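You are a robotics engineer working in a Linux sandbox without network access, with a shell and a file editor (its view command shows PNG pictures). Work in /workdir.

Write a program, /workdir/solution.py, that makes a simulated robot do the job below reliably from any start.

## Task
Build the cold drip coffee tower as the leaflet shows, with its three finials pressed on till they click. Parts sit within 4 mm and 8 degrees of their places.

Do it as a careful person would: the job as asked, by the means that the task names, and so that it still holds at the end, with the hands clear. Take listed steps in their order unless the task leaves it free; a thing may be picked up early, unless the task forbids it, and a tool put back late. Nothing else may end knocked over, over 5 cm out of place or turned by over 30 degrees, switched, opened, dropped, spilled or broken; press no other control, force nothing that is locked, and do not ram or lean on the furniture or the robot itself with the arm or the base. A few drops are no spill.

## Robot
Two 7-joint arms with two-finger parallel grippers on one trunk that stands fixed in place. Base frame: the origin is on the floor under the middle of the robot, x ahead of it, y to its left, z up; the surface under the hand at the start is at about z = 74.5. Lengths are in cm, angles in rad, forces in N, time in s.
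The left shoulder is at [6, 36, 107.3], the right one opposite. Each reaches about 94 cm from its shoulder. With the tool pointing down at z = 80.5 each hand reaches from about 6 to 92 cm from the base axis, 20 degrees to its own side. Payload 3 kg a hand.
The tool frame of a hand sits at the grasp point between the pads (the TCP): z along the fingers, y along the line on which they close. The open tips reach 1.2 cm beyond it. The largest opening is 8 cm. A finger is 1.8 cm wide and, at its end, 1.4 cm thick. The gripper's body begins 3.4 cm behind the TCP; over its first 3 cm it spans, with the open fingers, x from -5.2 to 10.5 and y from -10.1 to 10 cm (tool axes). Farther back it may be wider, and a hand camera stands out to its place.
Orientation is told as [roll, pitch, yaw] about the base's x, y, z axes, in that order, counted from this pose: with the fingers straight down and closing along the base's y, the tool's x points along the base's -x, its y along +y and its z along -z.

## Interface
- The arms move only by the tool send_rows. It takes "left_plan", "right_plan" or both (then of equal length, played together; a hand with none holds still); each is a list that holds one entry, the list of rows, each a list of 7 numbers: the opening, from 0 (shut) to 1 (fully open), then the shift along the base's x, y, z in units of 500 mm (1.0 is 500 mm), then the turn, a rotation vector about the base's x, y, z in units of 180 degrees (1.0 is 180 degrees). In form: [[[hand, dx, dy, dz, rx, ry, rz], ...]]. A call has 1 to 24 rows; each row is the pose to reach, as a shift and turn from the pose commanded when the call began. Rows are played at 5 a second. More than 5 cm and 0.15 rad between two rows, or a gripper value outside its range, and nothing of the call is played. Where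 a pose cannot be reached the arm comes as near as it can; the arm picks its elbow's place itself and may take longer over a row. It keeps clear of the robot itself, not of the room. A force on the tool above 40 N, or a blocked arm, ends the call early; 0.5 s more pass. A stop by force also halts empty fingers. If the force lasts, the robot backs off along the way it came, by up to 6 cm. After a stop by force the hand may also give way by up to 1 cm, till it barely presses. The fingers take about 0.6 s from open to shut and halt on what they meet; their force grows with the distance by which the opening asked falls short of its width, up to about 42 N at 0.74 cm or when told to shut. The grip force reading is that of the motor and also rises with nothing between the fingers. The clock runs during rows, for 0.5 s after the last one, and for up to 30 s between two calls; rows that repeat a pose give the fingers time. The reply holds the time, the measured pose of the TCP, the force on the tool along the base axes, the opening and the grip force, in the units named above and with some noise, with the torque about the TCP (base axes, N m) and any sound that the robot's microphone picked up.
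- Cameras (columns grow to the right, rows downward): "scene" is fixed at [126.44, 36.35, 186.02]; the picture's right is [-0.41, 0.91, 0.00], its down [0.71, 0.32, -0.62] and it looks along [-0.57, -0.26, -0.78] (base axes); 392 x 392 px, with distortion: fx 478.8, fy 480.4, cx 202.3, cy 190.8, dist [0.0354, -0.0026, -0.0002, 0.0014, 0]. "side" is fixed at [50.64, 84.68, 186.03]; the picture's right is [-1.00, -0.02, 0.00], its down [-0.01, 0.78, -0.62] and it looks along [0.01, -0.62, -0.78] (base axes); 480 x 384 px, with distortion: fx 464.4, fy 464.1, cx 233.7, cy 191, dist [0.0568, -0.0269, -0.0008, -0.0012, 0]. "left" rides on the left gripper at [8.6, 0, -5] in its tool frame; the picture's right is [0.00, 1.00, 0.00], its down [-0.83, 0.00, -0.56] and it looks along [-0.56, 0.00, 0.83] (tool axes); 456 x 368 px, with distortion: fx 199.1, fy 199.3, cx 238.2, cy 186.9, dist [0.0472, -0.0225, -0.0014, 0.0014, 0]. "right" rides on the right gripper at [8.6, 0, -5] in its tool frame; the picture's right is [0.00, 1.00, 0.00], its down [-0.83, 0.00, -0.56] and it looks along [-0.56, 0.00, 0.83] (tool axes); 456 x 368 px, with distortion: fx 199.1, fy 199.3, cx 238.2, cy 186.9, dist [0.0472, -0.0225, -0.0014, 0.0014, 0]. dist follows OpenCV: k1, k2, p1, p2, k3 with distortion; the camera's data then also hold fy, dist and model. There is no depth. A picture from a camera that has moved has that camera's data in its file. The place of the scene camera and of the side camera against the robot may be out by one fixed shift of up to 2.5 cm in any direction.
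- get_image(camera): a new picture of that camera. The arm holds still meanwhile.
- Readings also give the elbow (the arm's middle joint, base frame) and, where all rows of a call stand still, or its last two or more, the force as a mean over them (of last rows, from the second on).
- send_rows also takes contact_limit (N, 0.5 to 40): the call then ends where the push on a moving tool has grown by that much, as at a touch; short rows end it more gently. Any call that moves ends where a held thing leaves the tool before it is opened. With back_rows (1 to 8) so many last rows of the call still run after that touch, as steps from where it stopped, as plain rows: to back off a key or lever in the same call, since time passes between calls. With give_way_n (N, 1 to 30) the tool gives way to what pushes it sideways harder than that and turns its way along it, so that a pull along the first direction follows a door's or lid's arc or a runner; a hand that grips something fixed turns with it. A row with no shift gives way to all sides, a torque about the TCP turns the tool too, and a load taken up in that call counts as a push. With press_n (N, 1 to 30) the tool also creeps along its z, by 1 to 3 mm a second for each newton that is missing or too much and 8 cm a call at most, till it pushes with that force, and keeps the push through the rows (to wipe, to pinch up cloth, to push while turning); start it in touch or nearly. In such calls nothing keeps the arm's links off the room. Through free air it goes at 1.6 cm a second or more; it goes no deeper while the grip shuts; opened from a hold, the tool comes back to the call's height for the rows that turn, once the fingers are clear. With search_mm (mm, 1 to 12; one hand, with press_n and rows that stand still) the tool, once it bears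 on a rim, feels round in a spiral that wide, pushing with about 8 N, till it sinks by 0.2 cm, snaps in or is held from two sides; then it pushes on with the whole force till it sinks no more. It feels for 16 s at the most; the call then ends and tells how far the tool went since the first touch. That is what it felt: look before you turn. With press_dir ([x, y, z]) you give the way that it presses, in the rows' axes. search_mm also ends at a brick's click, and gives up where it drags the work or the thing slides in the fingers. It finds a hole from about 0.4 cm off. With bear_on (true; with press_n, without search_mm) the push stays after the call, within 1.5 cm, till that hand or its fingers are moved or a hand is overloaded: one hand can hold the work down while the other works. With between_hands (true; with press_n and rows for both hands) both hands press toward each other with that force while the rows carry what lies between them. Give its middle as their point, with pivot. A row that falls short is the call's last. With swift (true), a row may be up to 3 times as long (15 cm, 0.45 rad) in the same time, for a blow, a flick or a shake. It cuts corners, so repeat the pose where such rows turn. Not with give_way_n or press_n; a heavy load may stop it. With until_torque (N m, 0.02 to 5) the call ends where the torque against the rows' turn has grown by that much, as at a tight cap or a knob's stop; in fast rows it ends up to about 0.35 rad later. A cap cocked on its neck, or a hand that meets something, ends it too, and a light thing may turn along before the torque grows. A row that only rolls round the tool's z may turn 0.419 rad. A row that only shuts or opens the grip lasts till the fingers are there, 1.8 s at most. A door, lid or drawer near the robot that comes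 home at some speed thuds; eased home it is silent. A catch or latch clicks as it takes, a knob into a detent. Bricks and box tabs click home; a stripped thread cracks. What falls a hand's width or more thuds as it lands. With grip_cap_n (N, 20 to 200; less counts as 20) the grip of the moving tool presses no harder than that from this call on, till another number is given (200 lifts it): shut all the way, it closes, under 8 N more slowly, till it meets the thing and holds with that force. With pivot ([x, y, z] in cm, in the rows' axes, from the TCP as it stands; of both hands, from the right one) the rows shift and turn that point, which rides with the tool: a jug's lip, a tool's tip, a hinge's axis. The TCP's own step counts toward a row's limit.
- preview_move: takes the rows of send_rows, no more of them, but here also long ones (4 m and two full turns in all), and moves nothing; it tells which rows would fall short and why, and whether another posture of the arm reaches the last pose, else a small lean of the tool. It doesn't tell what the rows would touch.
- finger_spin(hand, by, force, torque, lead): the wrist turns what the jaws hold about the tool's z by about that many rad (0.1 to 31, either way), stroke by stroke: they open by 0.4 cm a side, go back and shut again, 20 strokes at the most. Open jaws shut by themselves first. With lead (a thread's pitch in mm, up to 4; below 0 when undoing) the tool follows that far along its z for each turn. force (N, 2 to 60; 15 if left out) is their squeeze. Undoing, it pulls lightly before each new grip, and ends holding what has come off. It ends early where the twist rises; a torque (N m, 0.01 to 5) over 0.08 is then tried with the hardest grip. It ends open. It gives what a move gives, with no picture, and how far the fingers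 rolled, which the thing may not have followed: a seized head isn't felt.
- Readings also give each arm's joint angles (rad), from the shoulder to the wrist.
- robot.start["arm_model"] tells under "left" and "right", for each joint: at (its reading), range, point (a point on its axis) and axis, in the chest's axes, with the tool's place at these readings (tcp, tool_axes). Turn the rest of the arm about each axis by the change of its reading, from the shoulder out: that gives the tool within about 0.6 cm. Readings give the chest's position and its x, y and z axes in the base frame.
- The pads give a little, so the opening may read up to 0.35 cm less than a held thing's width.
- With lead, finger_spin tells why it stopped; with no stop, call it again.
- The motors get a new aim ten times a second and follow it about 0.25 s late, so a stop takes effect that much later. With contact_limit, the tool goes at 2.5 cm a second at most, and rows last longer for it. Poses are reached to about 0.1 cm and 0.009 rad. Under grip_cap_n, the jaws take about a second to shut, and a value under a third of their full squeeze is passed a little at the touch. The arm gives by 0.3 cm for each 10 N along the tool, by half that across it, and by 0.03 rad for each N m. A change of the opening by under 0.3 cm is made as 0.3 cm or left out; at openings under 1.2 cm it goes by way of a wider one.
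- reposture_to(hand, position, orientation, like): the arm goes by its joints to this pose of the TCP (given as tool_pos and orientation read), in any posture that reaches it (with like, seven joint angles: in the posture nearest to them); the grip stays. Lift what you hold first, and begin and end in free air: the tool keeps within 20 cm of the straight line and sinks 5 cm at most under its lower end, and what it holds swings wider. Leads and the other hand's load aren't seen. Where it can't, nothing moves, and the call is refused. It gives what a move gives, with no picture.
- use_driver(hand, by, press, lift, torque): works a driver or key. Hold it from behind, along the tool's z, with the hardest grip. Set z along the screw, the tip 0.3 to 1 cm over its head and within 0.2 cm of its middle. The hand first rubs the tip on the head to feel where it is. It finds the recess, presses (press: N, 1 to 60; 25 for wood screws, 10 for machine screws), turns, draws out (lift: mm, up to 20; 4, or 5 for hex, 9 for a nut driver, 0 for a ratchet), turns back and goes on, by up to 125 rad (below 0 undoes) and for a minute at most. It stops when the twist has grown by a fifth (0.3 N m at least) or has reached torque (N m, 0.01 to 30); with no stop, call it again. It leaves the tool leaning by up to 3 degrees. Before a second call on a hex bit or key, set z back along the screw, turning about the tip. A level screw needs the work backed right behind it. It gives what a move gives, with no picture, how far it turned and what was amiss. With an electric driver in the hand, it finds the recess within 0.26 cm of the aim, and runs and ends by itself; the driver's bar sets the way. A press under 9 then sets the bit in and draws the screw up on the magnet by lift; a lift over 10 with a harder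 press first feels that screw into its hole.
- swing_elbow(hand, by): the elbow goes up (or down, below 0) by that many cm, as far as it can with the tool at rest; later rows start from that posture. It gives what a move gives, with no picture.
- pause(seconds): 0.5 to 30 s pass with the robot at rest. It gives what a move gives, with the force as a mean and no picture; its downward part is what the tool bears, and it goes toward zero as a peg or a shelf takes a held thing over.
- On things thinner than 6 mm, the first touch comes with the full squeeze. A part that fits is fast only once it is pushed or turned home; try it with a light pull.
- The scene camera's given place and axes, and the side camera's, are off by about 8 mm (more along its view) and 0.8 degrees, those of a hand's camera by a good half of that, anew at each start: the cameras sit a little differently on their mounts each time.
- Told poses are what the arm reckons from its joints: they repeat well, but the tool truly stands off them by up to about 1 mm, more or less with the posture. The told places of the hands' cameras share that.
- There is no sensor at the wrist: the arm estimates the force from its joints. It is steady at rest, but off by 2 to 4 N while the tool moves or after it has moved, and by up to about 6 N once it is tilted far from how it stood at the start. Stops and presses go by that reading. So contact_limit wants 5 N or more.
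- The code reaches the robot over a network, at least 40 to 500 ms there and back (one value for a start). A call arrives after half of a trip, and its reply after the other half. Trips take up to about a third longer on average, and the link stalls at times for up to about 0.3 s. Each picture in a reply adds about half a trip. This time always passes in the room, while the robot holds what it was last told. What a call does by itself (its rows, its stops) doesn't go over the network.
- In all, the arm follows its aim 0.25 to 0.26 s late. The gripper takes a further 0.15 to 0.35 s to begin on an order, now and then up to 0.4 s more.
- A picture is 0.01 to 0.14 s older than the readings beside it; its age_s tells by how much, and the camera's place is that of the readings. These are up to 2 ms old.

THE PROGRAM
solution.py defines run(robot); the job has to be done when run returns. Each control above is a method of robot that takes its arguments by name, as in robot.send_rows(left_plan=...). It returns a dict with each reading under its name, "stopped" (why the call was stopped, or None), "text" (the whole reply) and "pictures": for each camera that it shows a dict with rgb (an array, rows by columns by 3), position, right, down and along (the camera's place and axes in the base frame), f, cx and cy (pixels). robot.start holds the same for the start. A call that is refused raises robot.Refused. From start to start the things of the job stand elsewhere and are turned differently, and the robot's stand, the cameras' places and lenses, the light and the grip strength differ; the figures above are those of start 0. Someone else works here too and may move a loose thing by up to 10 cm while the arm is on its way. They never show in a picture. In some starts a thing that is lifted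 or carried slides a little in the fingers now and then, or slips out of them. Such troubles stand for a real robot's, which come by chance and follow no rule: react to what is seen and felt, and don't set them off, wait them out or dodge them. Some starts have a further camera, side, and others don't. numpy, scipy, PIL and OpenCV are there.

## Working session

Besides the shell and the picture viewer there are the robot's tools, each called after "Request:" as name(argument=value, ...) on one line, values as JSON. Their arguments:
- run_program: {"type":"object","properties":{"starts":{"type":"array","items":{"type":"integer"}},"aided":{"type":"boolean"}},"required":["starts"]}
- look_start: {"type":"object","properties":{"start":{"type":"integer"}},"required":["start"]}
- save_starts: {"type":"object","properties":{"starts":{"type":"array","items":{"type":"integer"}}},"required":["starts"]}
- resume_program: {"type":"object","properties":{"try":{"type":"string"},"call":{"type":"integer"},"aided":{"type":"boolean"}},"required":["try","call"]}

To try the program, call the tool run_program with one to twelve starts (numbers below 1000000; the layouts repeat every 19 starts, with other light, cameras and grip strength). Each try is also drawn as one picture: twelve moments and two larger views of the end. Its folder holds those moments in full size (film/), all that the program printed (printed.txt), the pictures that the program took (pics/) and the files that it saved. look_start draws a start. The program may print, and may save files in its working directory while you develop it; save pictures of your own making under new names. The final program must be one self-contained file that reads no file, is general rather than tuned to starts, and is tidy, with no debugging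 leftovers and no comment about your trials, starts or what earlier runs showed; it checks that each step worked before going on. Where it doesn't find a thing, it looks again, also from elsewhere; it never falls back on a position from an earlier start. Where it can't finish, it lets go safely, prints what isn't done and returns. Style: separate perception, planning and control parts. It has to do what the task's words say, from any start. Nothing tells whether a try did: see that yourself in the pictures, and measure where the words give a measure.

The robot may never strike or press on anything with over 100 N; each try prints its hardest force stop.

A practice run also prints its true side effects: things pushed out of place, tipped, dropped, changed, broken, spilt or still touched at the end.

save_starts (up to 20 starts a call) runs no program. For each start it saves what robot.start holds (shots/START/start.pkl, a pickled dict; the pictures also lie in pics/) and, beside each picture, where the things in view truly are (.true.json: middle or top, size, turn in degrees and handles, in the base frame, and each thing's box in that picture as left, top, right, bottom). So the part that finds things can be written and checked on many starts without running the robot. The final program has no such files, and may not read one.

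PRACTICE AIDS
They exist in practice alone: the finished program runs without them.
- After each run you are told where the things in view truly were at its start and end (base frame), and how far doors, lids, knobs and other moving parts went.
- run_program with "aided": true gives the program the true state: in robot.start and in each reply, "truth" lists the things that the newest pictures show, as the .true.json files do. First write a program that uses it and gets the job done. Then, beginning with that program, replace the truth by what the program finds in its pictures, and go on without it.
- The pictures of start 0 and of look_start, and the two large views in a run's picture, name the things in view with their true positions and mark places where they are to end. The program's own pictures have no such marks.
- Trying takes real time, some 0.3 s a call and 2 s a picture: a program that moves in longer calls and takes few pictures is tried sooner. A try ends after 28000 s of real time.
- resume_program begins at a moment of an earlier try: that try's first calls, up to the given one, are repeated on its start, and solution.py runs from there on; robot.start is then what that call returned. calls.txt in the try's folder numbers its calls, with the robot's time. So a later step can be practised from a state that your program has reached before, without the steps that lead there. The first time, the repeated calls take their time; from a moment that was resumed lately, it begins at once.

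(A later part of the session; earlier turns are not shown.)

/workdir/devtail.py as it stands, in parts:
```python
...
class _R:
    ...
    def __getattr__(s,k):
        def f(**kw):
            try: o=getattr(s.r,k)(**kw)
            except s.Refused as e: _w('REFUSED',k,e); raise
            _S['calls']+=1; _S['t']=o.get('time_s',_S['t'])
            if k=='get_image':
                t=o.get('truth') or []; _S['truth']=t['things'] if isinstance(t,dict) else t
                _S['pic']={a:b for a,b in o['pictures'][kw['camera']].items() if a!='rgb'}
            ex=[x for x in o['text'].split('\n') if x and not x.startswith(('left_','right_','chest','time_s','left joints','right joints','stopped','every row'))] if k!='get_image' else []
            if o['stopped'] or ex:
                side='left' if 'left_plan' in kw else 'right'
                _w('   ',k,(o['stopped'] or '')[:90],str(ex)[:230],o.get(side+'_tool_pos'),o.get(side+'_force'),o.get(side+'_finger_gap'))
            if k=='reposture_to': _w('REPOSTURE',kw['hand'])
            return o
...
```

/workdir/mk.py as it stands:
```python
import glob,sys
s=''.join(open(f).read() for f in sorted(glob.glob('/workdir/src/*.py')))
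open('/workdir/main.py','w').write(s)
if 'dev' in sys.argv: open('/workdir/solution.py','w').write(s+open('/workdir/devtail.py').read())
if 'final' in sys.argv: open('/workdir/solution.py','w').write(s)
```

Request:
run_program(starts=[4,12], aided=true)

```text
start 4: the program ran to its end; ended at 1200 s after 891 calls; force stops 1, the hardest at 41 N; side effects: none; picture: runs/010_start4/film.png
truly, at the start (base frame, cm): drip tower base middle [57.9, 5.8, 76.3], turned 63.0 degrees; drip carafe middle [62.7, 26.0, 79.3], turned -112.0 degrees; short tower post middle [71.2, 32.4, 81.8], turned -89.0 degrees; long tower post middle [72.1, -13.3, 82.4], turned -89.0 degrees; short tower post middle [71.3, 27.9, 81.8], turned -89.0 degrees; long tower post middle [72.2, -17.8, 82.4], turned -89.0 degrees; short tower post middle [71.4, 23.4, 81.8], turned -89.0 degrees; long tower post middle [72.3, -22.3, 82.4], turned -89.0 degrees; tower deck middle [54.5, 39.2, 77.1], turned -89.0 degrees; tower deck middle [56.0, -29.9, 77.1], turned -89.0 degrees; grounds glass middle [69.4, 43.3, 80.1], turned -89.0 degrees; filter stone middle [50.9, 25.4, 79.1], turned -89.0 degrees; water flask middle [77.5, -29.6, 80.4], turned 100.0 degrees; flask lid middle [64.0, -12.2, 77.0], turned -132.0 degrees; finial middle [57.9, -19.1, 76.5], turned 99.0 degrees; finial middle [56.4, -15.3, 76.5], turned -3.0 degrees
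truly, at the end (base frame, cm): drip tower base middle [62.6, 10.0, 76.3], turned 61.0 degrees; drip carafe middle [62.4, 10.1, 80.5], turned -133.0 degrees; short tower post middle [57.1, 13.1, 83.0], turned -83.0 degrees; long tower post middle [62.7, 3.8, 94.9], turned -86.0 degrees; short tower post middle [62.7, 3.9, 83.0], turned -93.0 degrees; long tower post middle [57.1, 13.1, 94.9], turned -91.0 degrees; short tower post middle [67.9, 13.2, 83.0], turned -147.0 degrees; long tower post middle [67.9, 13.3, 95.0], turned -124.0 degrees; tower deck middle [62.6, 10.1, 87.6], turned -59.0 degrees; tower deck middle [62.6, 10.1, 100.6], turned -59.0 degrees; grounds glass middle [62.5, 10.2, 89.8], turned -90.0 degrees; filter stone middle [62.5, 10.3, 92.0], turned -92.0 degrees; water flask middle [62.6, 10.1, 102.9], turned 94.0 degrees; flask lid middle [62.5, 10.0, 109.5], turned -136.0 degrees; finial middle [67.9, 13.3, 102.1], turned 97.0 degrees; finial middle [57.1, 13.1, 102.1], turned -3.0 degrees
Trying again: the short post slipped out of the left hand
Trying again: the left arm was held up: stopped in row 1 (left hand): the held thing left the tool; the commanded pose is now the measured one
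Trying again: the left arm was held up: stopped in row 7 (left hand): the force on the tool passed its limit at 41 N (the readings are from after the stop); the commanded pose is now the measured one
Trying again: the grounds glass has been moved
Trying again: the grounds glass has been moved
Trying again: the grounds glass has been moved
Trying again: the finial has shifted
Trying again: the finial has shifted
The tower is built.

start 12: the program ran to its end; ended at 931 s after 829 calls; force stops 0; side effects: none; picture: runs/010_start12/film.png
truly, at the start (base frame, cm): drip tower base middle [42.3, -4.4, 76.3], turned -179.0 degrees; drip carafe middle [50.7, 16.3, 79.3], turned 58.0 degrees; short tower post middle [57.2, 22.3, 81.8], turned -91.0 degrees; long tower post middle [57.8, -22.3, 82.4], turned -85.0 degrees; short tower post middle [57.1, 17.8, 81.8], turned -91.0 degrees; long tower post middle [58.2, -26.8, 82.4], turned -85.0 degrees; short tower post middle [57.0, 13.3, 81.8], turned -91.0 degrees; long tower post middle [58.6, -31.2, 82.4], turned -85.0 degrees; tower deck middle [40.8, 29.8, 77.1], turned -91.0 degrees; tower deck middle [42.9, -40.0, 77.1], turned -85.0 degrees; grounds glass middle [60.4, 36.7, 79.9], turned -47.0 degrees; filter stone middle [40.4, 16.8, 79.1], turned 32.0 degrees; water flask middle [60.2, -49.3, 80.4], turned -103.0 degrees; flask lid middle [49.6, -25.6, 77.0], turned -85.0 degrees; finial middle [30.7, -23.5, 75.5], turned 101.0 degrees; finial middle [39.8, -28.5, 76.5], turned -85.0 degrees
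truly, at the end (base frame, cm): drip tower base middle [42.4, -4.8, 76.3], turned -176.0 degrees; drip carafe middle [42.5, -4.9, 80.5], turned 164.0 degrees; short tower post middle [36.8, -2.1, 83.1], turned -81.0 degrees; long tower post middle [36.8, -2.1, 95.0], turned -90.0 degrees; short tower post middle [47.6, -1.4, 83.1], turned -120.0 degrees; long tower post middle [42.8, -10.9, 95.0], turned -81.0 degrees; short tower post middle [42.8, -11.0, 83.1], turned -90.0 degrees; long tower post middle [47.6, -1.4, 95.0], turned -84.0 degrees; tower deck middle [42.4, -4.8, 100.6], turned -56.0 degrees; tower deck middle [42.4, -4.8, 87.6], turned -56.0 degrees; grounds glass middle [42.3, -4.9, 89.8], turned -45.0 degrees; filter stone middle [42.3, -4.8, 92.0], turned 36.0 degrees; water flask middle [42.4, -4.9, 102.9], turned -12.0 degrees; flask lid middle [42.4, -5.0, 109.5], turned -81.0 degrees; finial middle [47.6, -1.4, 102.1], turned 73.0 degrees; finial middle [42.8, -10.9, 102.1], turned -78.0 degrees
Trying again: the flask has shifted
Trying again: the flask is not where it was
Trying again: the right arm finds no way to carry the flask
The tower is built.
```

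```bash
cd /workdir; cut -c1-215 runs/010_start4/dev.txt | grep -v "as much as was asked" | head -120
```

```text
84s c60 p18 survey 74.4967165008997 [('deck', 0.81), ('deck', 0.8), ('base', 0.65), ('long ', 0.71), ('short', 0.71), ('short', 0.67), ('long ', 0.6), ('short', 0.58), ('long ', 0.58), ('caraf', 0.5), ('groun', 0.48
108s c69 p21 inspect base 3 [62.54  9.89 76.35] err[-0.06 -0.11  0.05] t0.0/0 s0.60 dyaw-0.4 moved 6.1
128s c80 p24 inspect carafe 3 [62.77 26.09 79.3 ] err[ 0.07  0.09 -0.  ] t0.0/0 s0.45 moved 0.3
128s c80 p24 PICK carafe left lean 0 slant 0
132s c83 p25   confirm [62.77 26.11 79.3 ] err[ 0.07  0.11 -0.  ] t0.0/0 s0.45
136s c85 p26   confirm [62.78 26.11 79.3 ] err[ 0.08  0.11 -0.  ] t0.0/0 s0.45
140s c87 p26   gap 5.94 q [-0.01  0.46  0.18  2.11 -0.14  0.59  0.27]
152s c98 p29   tower ['[62.65 10.15 76.36] err[0.05 0.15 0.06] t0.0/0 s0.60 dyaw-0.2']
152s c98 p29   load [-0.29  0.04 -0.12] [ 0.15 -1.37  0.  ] s0.31
156s c103 p31   over [62.62 10.1  81.7 ] err[0.32 0.   0.1 ] t0.0/0 s0.31 lean 1
158s c104 p31   left 0.09
165s c110 p33 SEATED carafe [62.54 10.17 80.51] err[0.14 0.07 0.01] t0.0/0 s0.00 cpu 28
172s c116 p35 inspect short post 2 [71.47 23.45 81.85] err[0.07 0.05 0.05] t0.0/0 s0.54 moved 0.1
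172s c116 p35 PICK short post left lean 0 slant 0
179s c120 p36   confirm [71.47 23.45 81.85] err[0.07 0.05 0.05] t0.0/0 s0.54
183s c122 p37   confirm [71.47 23.44 81.85] err[0.07 0.04 0.05] t0.0/0 s0.54
187s c124 p37 MISHAP the short post slipped out of the left hand
188s c126 p37     send_rows stopped in row 1 (left hand): the held thing left the tool; the commanded pose is now the  [] [71.52, 23.23, 89.42] [-1.6, 1.3, 1.9] 0.0
188s c126 p37 MISHAP the left arm was held up: stopped in row 1 (left hand): the held thing left the tool; the commanded pose is now the measured one
192s c128 p37     send_rows stopped in row 7 (left hand): the force on the tool passed its limit at 41 N (the readings ['stops so far: 1, the hardest at 41 N'] [77.63, 22.01, 88.63] [-0.3, 1.5, -0.8] 0.0
192s c128 p37 MISHAP the left arm was held up: stopped in row 7 (left hand): the force on the tool passed its limit at 41 N (the readings are from after the stop); the commanded pose is now the measured one
195s c130 p37     send_rows  ['stops so far: 1, the hardest at 41 N'] [77.22, 21.87, 86.3] [-0.6, 0.2, 0.2] 0.0
197s c133 p38     send_rows  ['stops so far: 1, the hardest at 41 N'] [68.3, 19.84, 87.66] [-1.0, 2.0, -1.0] 0.0
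197s c134 p39 inspect short post 2 [71.31 27.91 81.85] err[0.01 0.01 0.05] t0.0/0 s0.71 moved 0.1
197s c134 p39 PICK short post left lean 0 slant 0
200s c135 p39     send_rows  ['stops so far: 1, the hardest at 41 N'] [68.31, 19.84, 87.66] [-1.0, 1.9, -1.0] 4.0
203s c137 p39     send_rows  ['stops so far: 1, the hardest at 41 N'] [71.35, 27.8, 91.26] [-0.6, -1.0, 0.0] 4.0
203s c138 p40   confirm [71.31 27.91 81.85] err[0.01 0.01 0.05] t0.0/0 s0.71
207s c139 p40     send_rows  ['stops so far: 1, the hardest at 41 N'] [71.35, 27.69, 85.32] [-3.1, -1.2, -0.1] 4.0
207s c140 p41   confirm [71.31 27.92 81.85] err[0.01 0.02 0.05] t0.0/0 s0.71
209s c141 p41     send_rows  ['stops so far: 1, the hardest at 41 N'] [71.35, 27.68, 85.32] [-3.1, -1.2, -0.1] 2.0
211s c142 p41     send_rows  ['stops so far: 1, the hardest at 41 N'] [71.33, 27.69, 89.33] [-0.4, 1.6, 0.7] 2.0
211s c142 p41   gap 2.0 q [-0.27  0.59  0.45  1.77 -0.33  0.85 -1.24]
215s c144 p41     send_rows  ['stops so far: 1, the hardest at 41 N'] [62.81, 3.71, 90.46] [-2.6, 0.8, 0.4] 2.0
218s c147 p42     send_rows  ['stops so far: 1, the hardest at 41 N'] [55.11, -3.36, 86.44] [-1.6, 0.7, -1.4] 2.0
221s c150 p43     send_rows  ['stops so far: 1, the hardest at 41 N'] [68.8, -4.73, 86.37] [-3.3, 0.8, -2.0] 2.0
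224s c153 p44     send_rows  ['stops so far: 1, the hardest at 41 N'] [62.73, 3.73, 90.49] [-2.3, -1.2, -0.4] 2.0
224s c153 p44   tower ['[62.54 10.11 76.3 ] err[-0.06  0.11  0.  ] t0.0/0 s0.60 dyaw-0.1']
224s c153 p44   load [-0.09  0.02  0.01] [-0.08  0.59 -0.  ] s0.70
225s c154 p44     send_rows  ['stops so far: 1, the hardest at 41 N'] [62.75, 3.92, 88.76] [-0.5, 0.4, 0.9] 2.0
226s c156 p45     send_rows  ['stops so far: 1, the hardest at 41 N'] [62.74, 3.91, 88.71] [-0.9, 0.2, 0.4] 2.0
228s c158 p46     send_rows  ['stops so far: 1, the hardest at 41 N'] [62.68, 3.9, 88.68] [-0.9, 0.2, -1.1] 2.0
228s c158 p46   over [62.6   3.92 85.2 ] err[-0.1  -0.08 -0.  ] t0.0/1 s0.70 lean 0
231s c159 p46   left 0.05
232s c160 p46     send_rows  ['stops so far: 1, the hardest at 41 N'] [62.68, 3.82, 86.54] [0.7, 0.8, 0.4] 4.0
234s c161 p46     send_rows  ['stops so far: 1, the hardest at 41 N'] [62.66, 3.89, 92.51] [-0.8, 0.4, 0.1] 4.0
238s c164 p47     send_rows  ['stops so far: 1, the hardest at 41 N'] [56.29, -3.69, 87.86] [0.3, -1.8, 0.2] 4.0
238s c165 p48 SEATED short post [62.63  3.91 83.  ] err[0.03 0.01 0.  ] t0.0/0 s0.00 cpu 37
243s c167 p48     send_rows  ['stops so far: 1, the hardest at 41 N'] [79.64, 32.32, 86.08] [-2.6, 0.5, -0.4] 4.0
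246s c170 p49     send_rows  ['stops so far: 1, the hardest at 41 N'] [72.94, 26.07, 87.24] [-0.6, 0.6, -2.4] 4.0
246s c171 p50 inspect short post 2 [71.15 32.21 81.85] err[ 0.05  0.01 -0.05] t0.0/0 s0.61 moved 0.3
246s c171 p50 PICK short post left lean 0 slant 0
250s c173 p50     send_rows  ['stops so far: 1, the hardest at 41 N'] [71.16, 32.05, 91.32] [-0.9, 0.4, -0.2] 4.0
250s c174 p51   confirm [71.14 32.19 81.85] err[0.04 0.09 0.05] t0.0/0 s0.61
254s c175 p51     send_rows  ['stops so far: 1, the hardest at 41 N'] [71.26, 32.08, 85.23] [-0.2, -0.6, 0.4] 4.0
254s c176 p52   confirm [71.14 32.19 81.85] err[0.04 0.09 0.05] t0.0/0 s0.61
256s c177 p52     send_rows  ['stops so far: 1, the hardest at 41 N'] [71.25, 32.08, 85.24] [-0.3, -0.7, 0.4] 1.94
258s c178 p52     send_rows  ['stops so far: 1, the hardest at 41 N'] [71.2, 32.02, 89.28] [-0.8, 0.1, -0.4] 1.94
258s c178 p52   gap 1.94 q [-0.22  0.55  0.31  1.8  -0.22  0.83 -0.59]
261s c180 p52     send_rows  ['stops so far: 1, the hardest at 41 N'] [57.21, 12.98, 90.43] [0.1, -0.4, 0.9] 1.94
264s c183 p53     send_rows  ['stops so far: 1, the hardest at 41 N'] [56.92, 0.42, 92.52] [0.6, 0.0, -0.7] 1.92
268s c186 p54     send_rows  ['stops so far: 1, the hardest at 41 N'] [69.31, 16.33, 92.54] [-1.1, 0.3, 0.8] 1.92
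271s c189 p55     send_rows  ['stops so far: 1, the hardest at 41 N'] [57.15, 12.89, 90.38] [-0.8, 2.5, -0.1] 1.92
271s c189 p55   tower ['[62.61 10.15 76.37] err[0.01 0.15 0.07] t0.0/0 s0.60 dyaw-0.3']
271s c189 p55   load [-0.08  0.01 -0.03] [0.08 0.13 0.  ] s0.74
273s c190 p55     send_rows  ['stops so far: 1, the hardest at 41 N'] [57.18, 13.05, 88.61] [-1.3, 0.3, 0.5] 1.92
274s c192 p56     send_rows  ['stops so far: 1, the hardest at 41 N'] [57.25, 13.15, 88.63] [-1.3, 0.2, 1.1] 1.92
276s c194 p57     send_rows  ['stops so far: 1, the hardest at 41 N'] [57.17, 13.05, 88.61] [-1.4, 1.3, 0.9] 1.92
276s c194 p57   over [57.14 13.18 85.25] err[ 0.04 -0.02  0.05] t0.0/0 s0.74 lean 0
279s c195 p57   left -0.00
280s c196 p57     send_rows  ['stops so far: 1, the hardest at 41 N'] [57.22, 12.98, 86.43] [-1.0, 1.7, 1.0] 4.02
283s c197 p57     send_rows  ['stops so far: 1, the hardest at 41 N'] [57.17, 13.04, 92.5] [-1.3, 0.3, 0.1] 4.02
286s c200 p58     send_rows  ['stops so far: 1, the hardest at 41 N'] [54.44, 5.29, 88.53] [0.1, -0.5, -0.6] 4.02
286s c201 p59 SEATED short post [57.14 13.17 83.07] err[0.04 0.07 0.07] t0.0/0 s0.00 cpu 41
288s c202 p59     send_rows  ['stops so far: 1, the hardest at 41 N'] [54.44, 5.3, 88.56] [0.1, -0.5, -0.5] 7.99
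291s c204 p59     send_rows  ['stops so far: 1, the hardest at 41 N'] [60.16, 12.24, 107.87] [-0.6, 0.8, 0.7] 7.99
294s c207 p60     send_rows  ['stops so far: 1, the hardest at 41 N'] [38.07, 12.27, 107.82] [-3.0, 0.7, -0.8] 7.99
298s c210 p61     send_rows  ['stops so far: 1, the hardest at 41 N'] [38.01, 44.21, 107.89] [-2.4, 1.4, -0.2] 7.99
301s c213 p62     send_rows  ['stops so far: 1, the hardest at 41 N'] [60.13, 47.21, 107.86] [-1.8, 1.5, 1.2] 7.99
306s c216 p63     send_rows  ['stops so far: 1, the hardest at 41 N'] [64.05, 57.26, 107.89] [-0.1, 1.9, 1.1] 7.99
310s c219 p64     send_rows  ['stops so far: 1, the hardest at 41 N'] [72.08, 34.19, 107.93] [-0.8, -1.7, -1.7] 7.99
314s c222 p65     send_rows  ['stops so far: 1, the hardest at 41 N'] [47.05, 52.24, 107.89] [-1.4, -0.2, 0.3] 7.99
320s c225 p66     send_rows  ['stops so far: 1, the hardest at 41 N'] [47.05, 10.19, 107.91] [-1.9, 0.4, 0.1] 7.99
323s c228 p67     send_rows  ['stops so far: 1, the hardest at 41 N'] [68.1, 14.18, 107.83] [-1.4, 0.4, 0.5] 7.99
328s c231 p68     send_rows  ['stops so far: 1, the hardest at 41 N'] [32.01, 51.91, 111.81] [-2.1, 0.9, -0.2] 7.99
333s c233 p68     send_rows  ['stops so far: 1, the hardest at 41 N'] [60.08, -7.56, 107.98] [-0.6, 1.4, 2.1] 7.99
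336s c236 p69     send_rows  ['stops so far: 1, the hardest at 41 N'] [38.04, -7.54, 108.03] [-1.8, 1.8, 1.1] 7.99
340s c239 p70     send_rows  ['stops so far: 1, the hardest at 41 N'] [38.01, -39.56, 107.93] [-0.7, 2.2, -0.3] 7.99
343s c242 p71     send_rows  ['stops so far: 1, the hardest at 41 N'] [60.03, -42.57, 108.03] [-1.7, 0.7, 0.3] 7.99
348s c245 p72     send_rows  ['stops so far: 1, the hardest at 41 N'] [64.01, -52.57, 108.04] [-0.1, 2.3, 0.6] 7.99
352s c248 p73     send_rows  ['stops so far: 1, the hardest at 41 N'] [72.07, -29.54, 107.93] [-0.6, 0.1, 2.0] 7.99
356s c251 p74     send_rows  ['stops so far: 1, the hardest at 41 N'] [46.99, -47.6, 108.07] [-0.1, 1.5, 0.7] 7.99
362s c254 p75     send_rows  ['stops so far: 1, the hardest at 41 N'] [47.03, -5.55, 107.94] [-0.6, 1.6, 1.3] 7.99
366s c257 p76     send_rows  ['stops so far: 1, the hardest at 41 N'] [68.03, -9.61, 108.05] [0.0, 2.5, 1.4] 7.99
366s c258 p77 search_table {}
375s c260 p77     send_rows  ['stops so far: 1, the hardest at 41 N'] [31.97, -52.01, 112.0] [-0.9, 1.8, 0.1] 7.99
377s c261 p77     reposture_to  ['stops so far: 1, the hardest at 41 N'] [32.01, -51.97, 111.99] [-1.9, 0.4, 1.1] 7.99
377s c261 p77 REPOSTURE right
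382s c263 p77     send_rows  ['stops so far: 1, the hardest at 41 N'] [79.32, 20.86, 86.22] [-0.5, 1.4, 1.9] 7.99
385s c266 p78     send_rows  ['stops so far: 1, the hardest at 41 N'] [72.61, 14.73, 87.73] [-0.9, 0.2, 0.5] 7.99
385s c267 p79 inspect short post 2 [71.22 23.23 81.85] err[0.02 0.13 0.05] t0.0/0 s0.59 moved 0.1
385s c267 p79 PICK short post left lean 0 slant 0
387s c268 p79     send_rows  ['stops so far: 1, the hardest at 41 N'] [72.6, 14.72, 87.73] [-0.9, 0.1, 0.4] 4.0
390s c270 p79     send_rows  ['stops so far: 1, the hardest at 41 N'] [71.28, 23.08, 91.32] [-0.1, 1.8, -0.1] 4.0
390s c271 p80   confirm [71.22 23.23 81.85] err[0.02 0.13 0.05] t0.0/0 s0.59
392s c272 p80     send_rows  ['stops so far: 1, the hardest at 41 N'] [71.28, 23.06, 91.36] [-1.0, 0.7, -0.4] 4.0
395s c273 p80     send_rows  ['stops so far: 1, the hardest at 41 N'] [71.29, 23.06, 85.29] [-2.0, -0.6, -0.1] 4.0
395s c274 p81   confirm [71.21 23.22 81.85] err[0.01 0.12 0.05] t0.0/0 s0.59
397s c275 p81     send_rows  ['stops so far: 1, the hardest at 41 N'] [71.29, 23.08, 85.29] [-2.0, -0.5, -0.1] 1.94
399s c276 p81     send_rows  ['stops so far: 1, the hardest at 41 N'] [71.3, 23.13, 89.31] [-2.1, 0.3, 0.0] 1.94
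399s c276 p81   gap 1.94 q [-0.27  0.63  0.53  1.73 -0.39  0.89 -0.64]
403s c278 p81     send_rows  ['stops so far: 1, the hardest at 41 N'] [67.97, 13.11, 90.48] [-2.1, -0.7, -1.1] 1.92
406s c281 p82     send_rows  ['stops so far: 1, the hardest at 41 N'] [78.9, 8.58, 87.43] [0.1, 0.4, 0.6] 1.92
408s c284 p83     send_rows  ['stops so far: 1, the hardest at 41 N'] [69.09, 1.98, 89.07] [-2.1, -0.4, -1.6] 1.92
412s c287 p84     send_rows  ['stops so far: 1, the hardest at 41 N'] [67.98, 13.09, 90.54] [-1.1, 0.4, -0.1] 1.92
412s c287 p84   tower ['[62.47 10.11 76.34] err[-0.13  0.11  0.04] t0.0/0 s0.60 dyaw-0.7']
412s c287 p84   load [-0.16  0.04 -0.  ] [-0.1  -0.69  0.  ] s0.77
413s c288 p84     send_rows  ['stops so far: 1, the hardest at 41 N'] [67.82, 13.15, 88.72] [0.3, 0.4, 0.1] 1.92
415s c290 p85     send_rows  ['stops so far: 1, the hardest at 41 N'] [67.85, 13.01, 88.67] [-0.6, -0.9, -0.8] 1.92
416s c292 p86     send_rows  ['stops so far: 1, the hardest at 41 N'] [67.8, 13.16, 88.74] [-0.7, -0.1, 0.0] 1.92
```

```bash
cd /workdir && sed -i "s/'stopped','every row'/'stopped','every row','stops so far'/" devtail.py && cat > lg.sh <<'E'
#!/bin/bash
# usage: lg.sh dir [grep pattern]
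grep -v "as much as was asked" runs/$1/dev.txt | grep -v "send_rows  \['stops so far[^']*'\]" | sed 's/; the commanded pose is now the measured one//; s/stopped in row//' | grep -E "${2:-.}" | cut -c1-${3:-170}
E
chmod +x lg.sh; ./lg.sh 010_start4 | awk '$1+0>416' | grep -v "confirm\|  gap"
```

```text
420s c293 p86   left -0.01
426s c299 p88 SEATED short post [67.82 13.31 83.04] err[-0.08  0.01  0.04] t0.0/0 s0.00 cpu 50
434s c305 p90 inspect deck 2 [54.67 39.2  77.09] err[ 0.07  0.1  -0.01] t0.0/0 s0.65 dyaw-0.1 moved 0.1
434s c305 p90 PICK deck left lean 0 slant 0
457s c324 p95   tower ['[67.95 13.39 82.98] err[ 0.05  0.09 -0.02] t0.0/0 s0.00']
457s c324 p95   load [-0.12  0.01 -0.05] [ 0.95 -0.79 -0.8 ] s0.62
462s c329 p97   over [62.6  10.18 90.42] err[0.1  0.08 0.02] t0.0/1 s0.62 dyaw-0.2 lean 1
466s c330 p97   left 0.17
472s c336 p99 SEATED deck [62.62 10.21 87.53] err[ 0.02  0.11 -0.07] t0.0/0 s0.00 dyaw-0.4 cpu 52
482s c345 p102 inspect grounds glass 3 [69.41 43.24 79.9 ] err[ 0.11  0.14 -0.2 ] t0.0/0 s0.54 moved 0.3
482s c345 p102 MISHAP the grounds glass has been moved
495s c357 p106 search_near grounds glass ['[69.35 43.25 80.21] err[0.05 0.15 0.11] t0.1/0 s0.55']
505s c366 p109 inspect grounds glass 3 [69.4  43.24 79.9 ] err[ 0.1   0.14 -0.2 ] t0.0/0 s0.49 moved 0.3
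505s c366 p109 MISHAP the grounds glass has been moved
519s c378 p113 search_near grounds glass ['[69.37 43.24 80.22] err[0.07 0.14 0.12] t0.3/0 s0.55']
529s c387 p116 inspect grounds glass 3 [69.42 43.23 79.9 ] err[ 0.12  0.13 -0.2 ] t0.0/0 s0.52 moved 0.3
529s c387 p116 MISHAP the grounds glass has been moved
542s c399 p120 search_near grounds glass ['[69.36 43.26 80.22] err[0.06 0.16 0.12] t0.2/0 s0.56']
553s c408 p123 inspect grounds glass 3 [69.38 43.24 79.9 ] err[ 0.08  0.14 -0.2 ] t0.0/0 s0.54 moved 0.3
553s c408 p123 PICK grounds glass left lean 0 slant 0
579s c427 p128   tower ['[62.62 10.17 87.58] err[ 0.02  0.07 -0.02] t0.0/0 s0.00 dyaw-0.4']
579s c427 p128   load [-0.29 -0.02 -0.08] [ 0.02 -1.8  -0.  ] s0.53
582s c431 p130   over [62.61 10.18 93.11] err[ 0.21 -0.02 -0.09] t0.0/2 s0.53 lean 2
586s c432 p130   left -0.03
593s c438 p132 SEATED grounds glass [62.48 10.28 89.78] err[ 0.08  0.08 -0.02] t0.0/0 s0.00 cpu 65
603s c447 p135 inspect filter stone 3 [50.58 25.42 79.1 ] err[ 0.08  0.12 -0.  ] t0.0/0 s0.59 moved 0.4
603s c447 p135 PICK filter stone left lean 0 slant 0
628s c466 p140   tower ['[62.46 10.26 89.84] err[0.06 0.06 0.04] t0.0/0 s0.00']
628s c466 p140   load [ 0.02 -0.01 -0.12] [ 0.12  0.47 -0.  ] s0.62
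632s c471 p142   over [62.45 10.26 98.5 ] err[-0.05  0.06  0.1 ] t0.0/1 s0.62 lean 0
641s c473 p142   left 0.03
647s c479 p144 SEATED filter stone [62.61 10.34 92.04] err[0.11 0.04 0.04] t0.0/0 s0.00 cpu 68
656s c482 p144     reposture_to  ['stops so far: 1, the hardest at 41 N'] [31.97, -51.96, 112.0] [-1.8, 2.2, 0.8] 7.99
656s c482 p144 REPOSTURE left
664s c488 p146 inspect long post 2 [ 72.13 -13.38  82.45] err[ 0.03 -0.08  0.05] t0.0/0 s0.56 moved 0.4
664s c488 p146 PICK long post right lean 0 slant 0
692s c508 p151   tower ['[62.65  3.77 82.96] err[ 0.05 -0.13 -0.04] t0.0/0 s0.00']
692s c508 p151   load [-0.01 -0.01  0.05] [ 0.16 -0.23  0.  ] s0.64
696s c513 p153   over [62.67  3.71 96.93] err[ 0.07 -0.09 -0.07] t0.0/0 s0.64 lean 0
700s c514 p153   left 0.09
706s c520 p155 SEATED long post [62.72  3.76 94.87] err[ 0.02 -0.04 -0.13] t0.0/0 s0.00 cpu 73
715s c526 p157 inspect long post 2 [ 72.16 -17.9   82.45] err[-0.04 -0.1   0.05] t0.0/0 s0.65 moved 0.1
715s c526 p157 PICK long post right lean 0 slant 0
740s c544 p162   tower ['[57.07 12.94 82.91] err[-0.03 -0.16 -0.19] t0.0/0 s0.00']
740s c544 p162   load [-0.11  0.03  0.07] [ 0.12 -0.18  0.01] s0.74
744s c549 p164   over [57.05 12.98 96.92] err[-0.05 -0.02 -0.08] t0.0/1 s0.74 lean 0
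748s c550 p164   left 0.06
754s c556 p166 SEATED long post [57.06 12.97 94.81] err[ 0.06 -0.03 -0.19] t0.0/0 s0.00 cpu 77
763s c562 p168 inspect long post 2 [ 72.29 -22.39  82.45] err[-0.01 -0.09  0.05] t0.0/0 s0.68 moved 0.0
763s c562 p168 PICK long post right lean 0 slant 0
780s c574 p171     preview_move  ['right hand would fall short: row 2, 4, 5 (row 2: the arm is stretched; short by 3.9 cm and 0.017 rad; no clear posture reaches the last
780s c574 p171 NOWAY right [ 67.78  13.07 103.38] [ 60.49  21.73 100.87] [-0. -0. -1.] [ 0.61  1.08  0.23  0.49 -0.2   1.58  0.03]
784s c578 p172     preview_move  ['right hand would fall short: row 5, 6 (row 5: the arm is stretched; short by 0.9 cm and 0.0 rad; another posture of the arm reaches the
788s c580 p172   tower ['[67.84 13.17 82.88] err[-0.06 -0.13 -0.12] t0.0/0 s0.00']
788s c580 p172   load [-0.08 -0.    0.04] [ 0.13 -0.23  0.  ] s0.72
790s c581 p172     send_rows  ['right hand out of reach, approached as far as the arm can: row 2 (row 2: the arm is stretched; short by 0.9 cm and 0.017 rad)', 'stops so 
793s c585 p174   over [67.8  13.16 96.74] err[ 0.1   0.06 -0.16] t0.0/0 s0.72 lean 0
796s c586 p174   left 0.13
799s c588 p174     send_rows  ['right hand out of reach, approached as far as the arm can: row 4 (row 4: the arm is stretched; short by 1.0 cm and 0.0 rad)', 'stops so fa
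799s c589 p175 NOWAY right [ 67.68  13.09 102.22] [ 72.47   5.08 100.96] [-0. -0. -1.] [ 0.57  1.09  0.34  0.5  -0.3   1.58  0.05]
802s c592 p176 SEATED long post [67.8  13.16 94.79] err[ 0.   -0.04 -0.21] t0.0/0 s0.00 cpu 80
810s c598 p178 inspect deck 2 [ 56.   -30.01  76.96] err[-0.   -0.11 -0.14] t0.0/0 s0.57 dyaw0.1 moved 0.1
810s c598 p178 PICK deck right lean 0 slant 0
836s c617 p183   tower ['[67.85 13.16 94.78] err[ 0.05 -0.04 -0.22] t0.0/0 s0.00']
836s c617 p183   load [-0.07  0.   -0.01] [-0.76 -0.41  0.95] s0.61
840s c622 p185   over [ 62.52   9.97 102.85] err[-0.08 -0.03 -0.05] t0.0/1 s0.61 dyaw-0.4 lean 1
844s c623 p185   left -0.04
850s c629 p187 SEATED deck [ 62.55   9.98 100.43] err[-0.05 -0.02 -0.17] t0.0/0 s0.00 dyaw-0.2 cpu 82
861s c638 p190 inspect finial 3 [49.49 -9.1  75.55] err[-6.91  6.2  -0.95] t0.0/0 s0.53 moved 0.3
861s c638 p190 PICK finial right lean 0 slant 0
869s c644 p192 MISHAP the finial has shifted
879s c654 p195 inspect finial 3 [49.52 -9.18 75.55] err[-6.88  6.12 -0.95] t0.0/0 s0.53 moved 0.1
879s c654 p195 PICK finial right lean 0 slant 0
887s c659 p197 MISHAP the finial has shifted
897s c669 p200 inspect finial 3 [49.57 -9.07 75.5 ] err[-6.83  6.23 -1.  ] t90.0/0 s0.51 moved 0.1
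897s c669 p200 PICK finial right lean 15 slant 75
924s c688 p205   tower ['[62.62  3.9  94.87] err[-0.08  0.1  -0.03] t0.0/0 s0.00']
924s c688 p205   load [-0.12 -0.03  0.09] [ 0.05 -0.74 -0.11] s0.54
928s c693 p207   over [ 62.63   3.94 103.55] err[ 6.23 19.24 27.05] t0.0/0 s0.54 lean 74
931s c694 p207   left 0.13
936s c700 p209 SEATED finial [ 62.63   3.84 102.12] err[ 6.23 19.14 25.62] t0.0/0 s0.00 cpu 93
946s c705 p210   left 0.07
948s c706 p210     send_rows  ['heard: snap', 'stops so far: 1, the hardest at 41 N'] [62.76, 4.11, 104.25] [-2.6, -1.1, 30.4] 0.0
961s c716 p213 inspect finial 3 [ 56.3  -15.37  76.55] err[-0.1  -0.07  0.05] t0.0/0 s0.72 moved 0.3
961s c716 p213 PICK finial right lean 0 slant 0
985s c735 p218   tower ['[57.07 12.98 94.68] err[-0.03 -0.12 -0.32] t0.0/0 s0.00']
985s c735 p218   load [-0.17  0.02  0.2 ] [-0.04 -0.6   0.  ] s0.57
990s c740 p220   over [ 57.09  12.98 103.37] err[-0.01  0.08 -0.13] t0.0/1 s0.57 lean 1
993s c741 p220   left 0.03
998s c747 p222 SEATED finial [ 57.13  12.9  101.93] err[-0.07 -0.1  -0.27] t0.0/0 s0.00 cpu 96
1006s c752 p223   left 0.20
1009s c753 p223     send_rows  ['heard: snap', 'stops so far: 1, the hardest at 41 N'] [57.15, 13.14, 104.22] [-1.0, -0.3, 30.0] 0.0
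1030s c766 p226 inspect finial 3 [ 57.85 -19.09  76.55] err[-0.05  0.01  0.05] t0.0/0 s0.71 moved 0.1
1030s c766 p226 PICK finial left lean 0 slant 0
1054s c785 p231   tower ['[67.84 13.34 94.94] err[-0.06  0.04  0.04] t0.0/0 s0.00']
1054s c785 p231   load [-0.17  0.02  0.07] [-0.03 -0.52  0.  ] s0.57
1060s c790 p233   over [ 67.86  13.33 103.63] err[-0.14 -0.17 -0.07] t0.0/0 s0.57 lean 1
1063s c791 p233   left -0.03
1069s c797 p235 SEATED finial [ 67.92  13.4  102.19] err[ 0.02  0.1  -0.01] t0.0/0 s0.00 cpu 99
1077s c802 p236   left 0.15
1080s c803 p236     send_rows  ['heard: snap', 'stops so far: 1, the hardest at 41 N'] [68.1, 13.08, 104.32] [-2.1, -1.0, 30.1] 0.0
1097s c815 p239 inspect flask 3 [ 77.44 -29.68  80.4 ] err[-0.06 -0.08 -0.  ] t0.0/0 s0.42 moved 0.0
1097s c815 p239 PICK flask right lean 0 slant 0
1126s c834 p244   tower ['[ 62.6    9.97 100.41] err[ 0.   -0.13 -0.19] t0.0/0 s0.00 dyaw-0.4']
1126s c834 p244   load [0.02 0.02 0.09] [-0.02  0.45 -0.  ] s0.57
1131s c839 p246   over [ 62.67   9.95 107.51] err[ 0.07 -0.15  0.01] t0.0/1 s0.57 lean 0
1138s c841 p246   left 0.16
1144s c847 p248 SEATED flask [ 62.58   9.97 102.71] err[-0.02 -0.13 -0.19] t0.0/0 s0.00 cpu 103
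1155s c856 p251 inspect lid 3 [ 63.9  -12.32  77.  ] err[-0.1  -0.12 -0.  ] t0.0/0 s0.43 moved 0.3
1155s c856 p251 PICK lid right lean 0 slant 0
1180s c875 p256   tower ['[ 62.55   9.99 102.82] err[-0.05 -0.11 -0.08] t0.0/0 s0.00']
1180s c875 p256   load [-0.18  0.01  0.19] [ 0.   -1.43  0.  ] s0.52
1184s c880 p258   over [ 62.5    9.96 110.87] err[-0.   -0.04 -0.33] t0.0/2 s0.52 lean 1
1187s c881 p258   left -0.14
1190s c885 p259     preview_move  ['right hand would fall short: row 5, 6 (row 5: the arm is stretched; short by 1.1 cm and 0.0 rad; no clear posture reaches the last pos
1190s c886 p259     preview_move  ['right hand would fall short: row 4, 5 (row 4: the arm is stretched; short by 1.0 cm and 0.0 rad; no clear posture reaches the last pos
1190s c886 p259 NOWAY right [ 62.53   9.97 114.3 ] [ 58.92  17.59 113.65] [-0.01 -0.02 -1.  ] [ 0.48  0.7   0.39  0.89 -0.26  1.61 -0.46]
1195s c889 p260 SEATED lid [ 62.57   9.9  109.41] err[ 0.07 -0.1  -0.09] t0.0/0 s0.00 cpu 106
1200s c891 p260 END cpu 106
```

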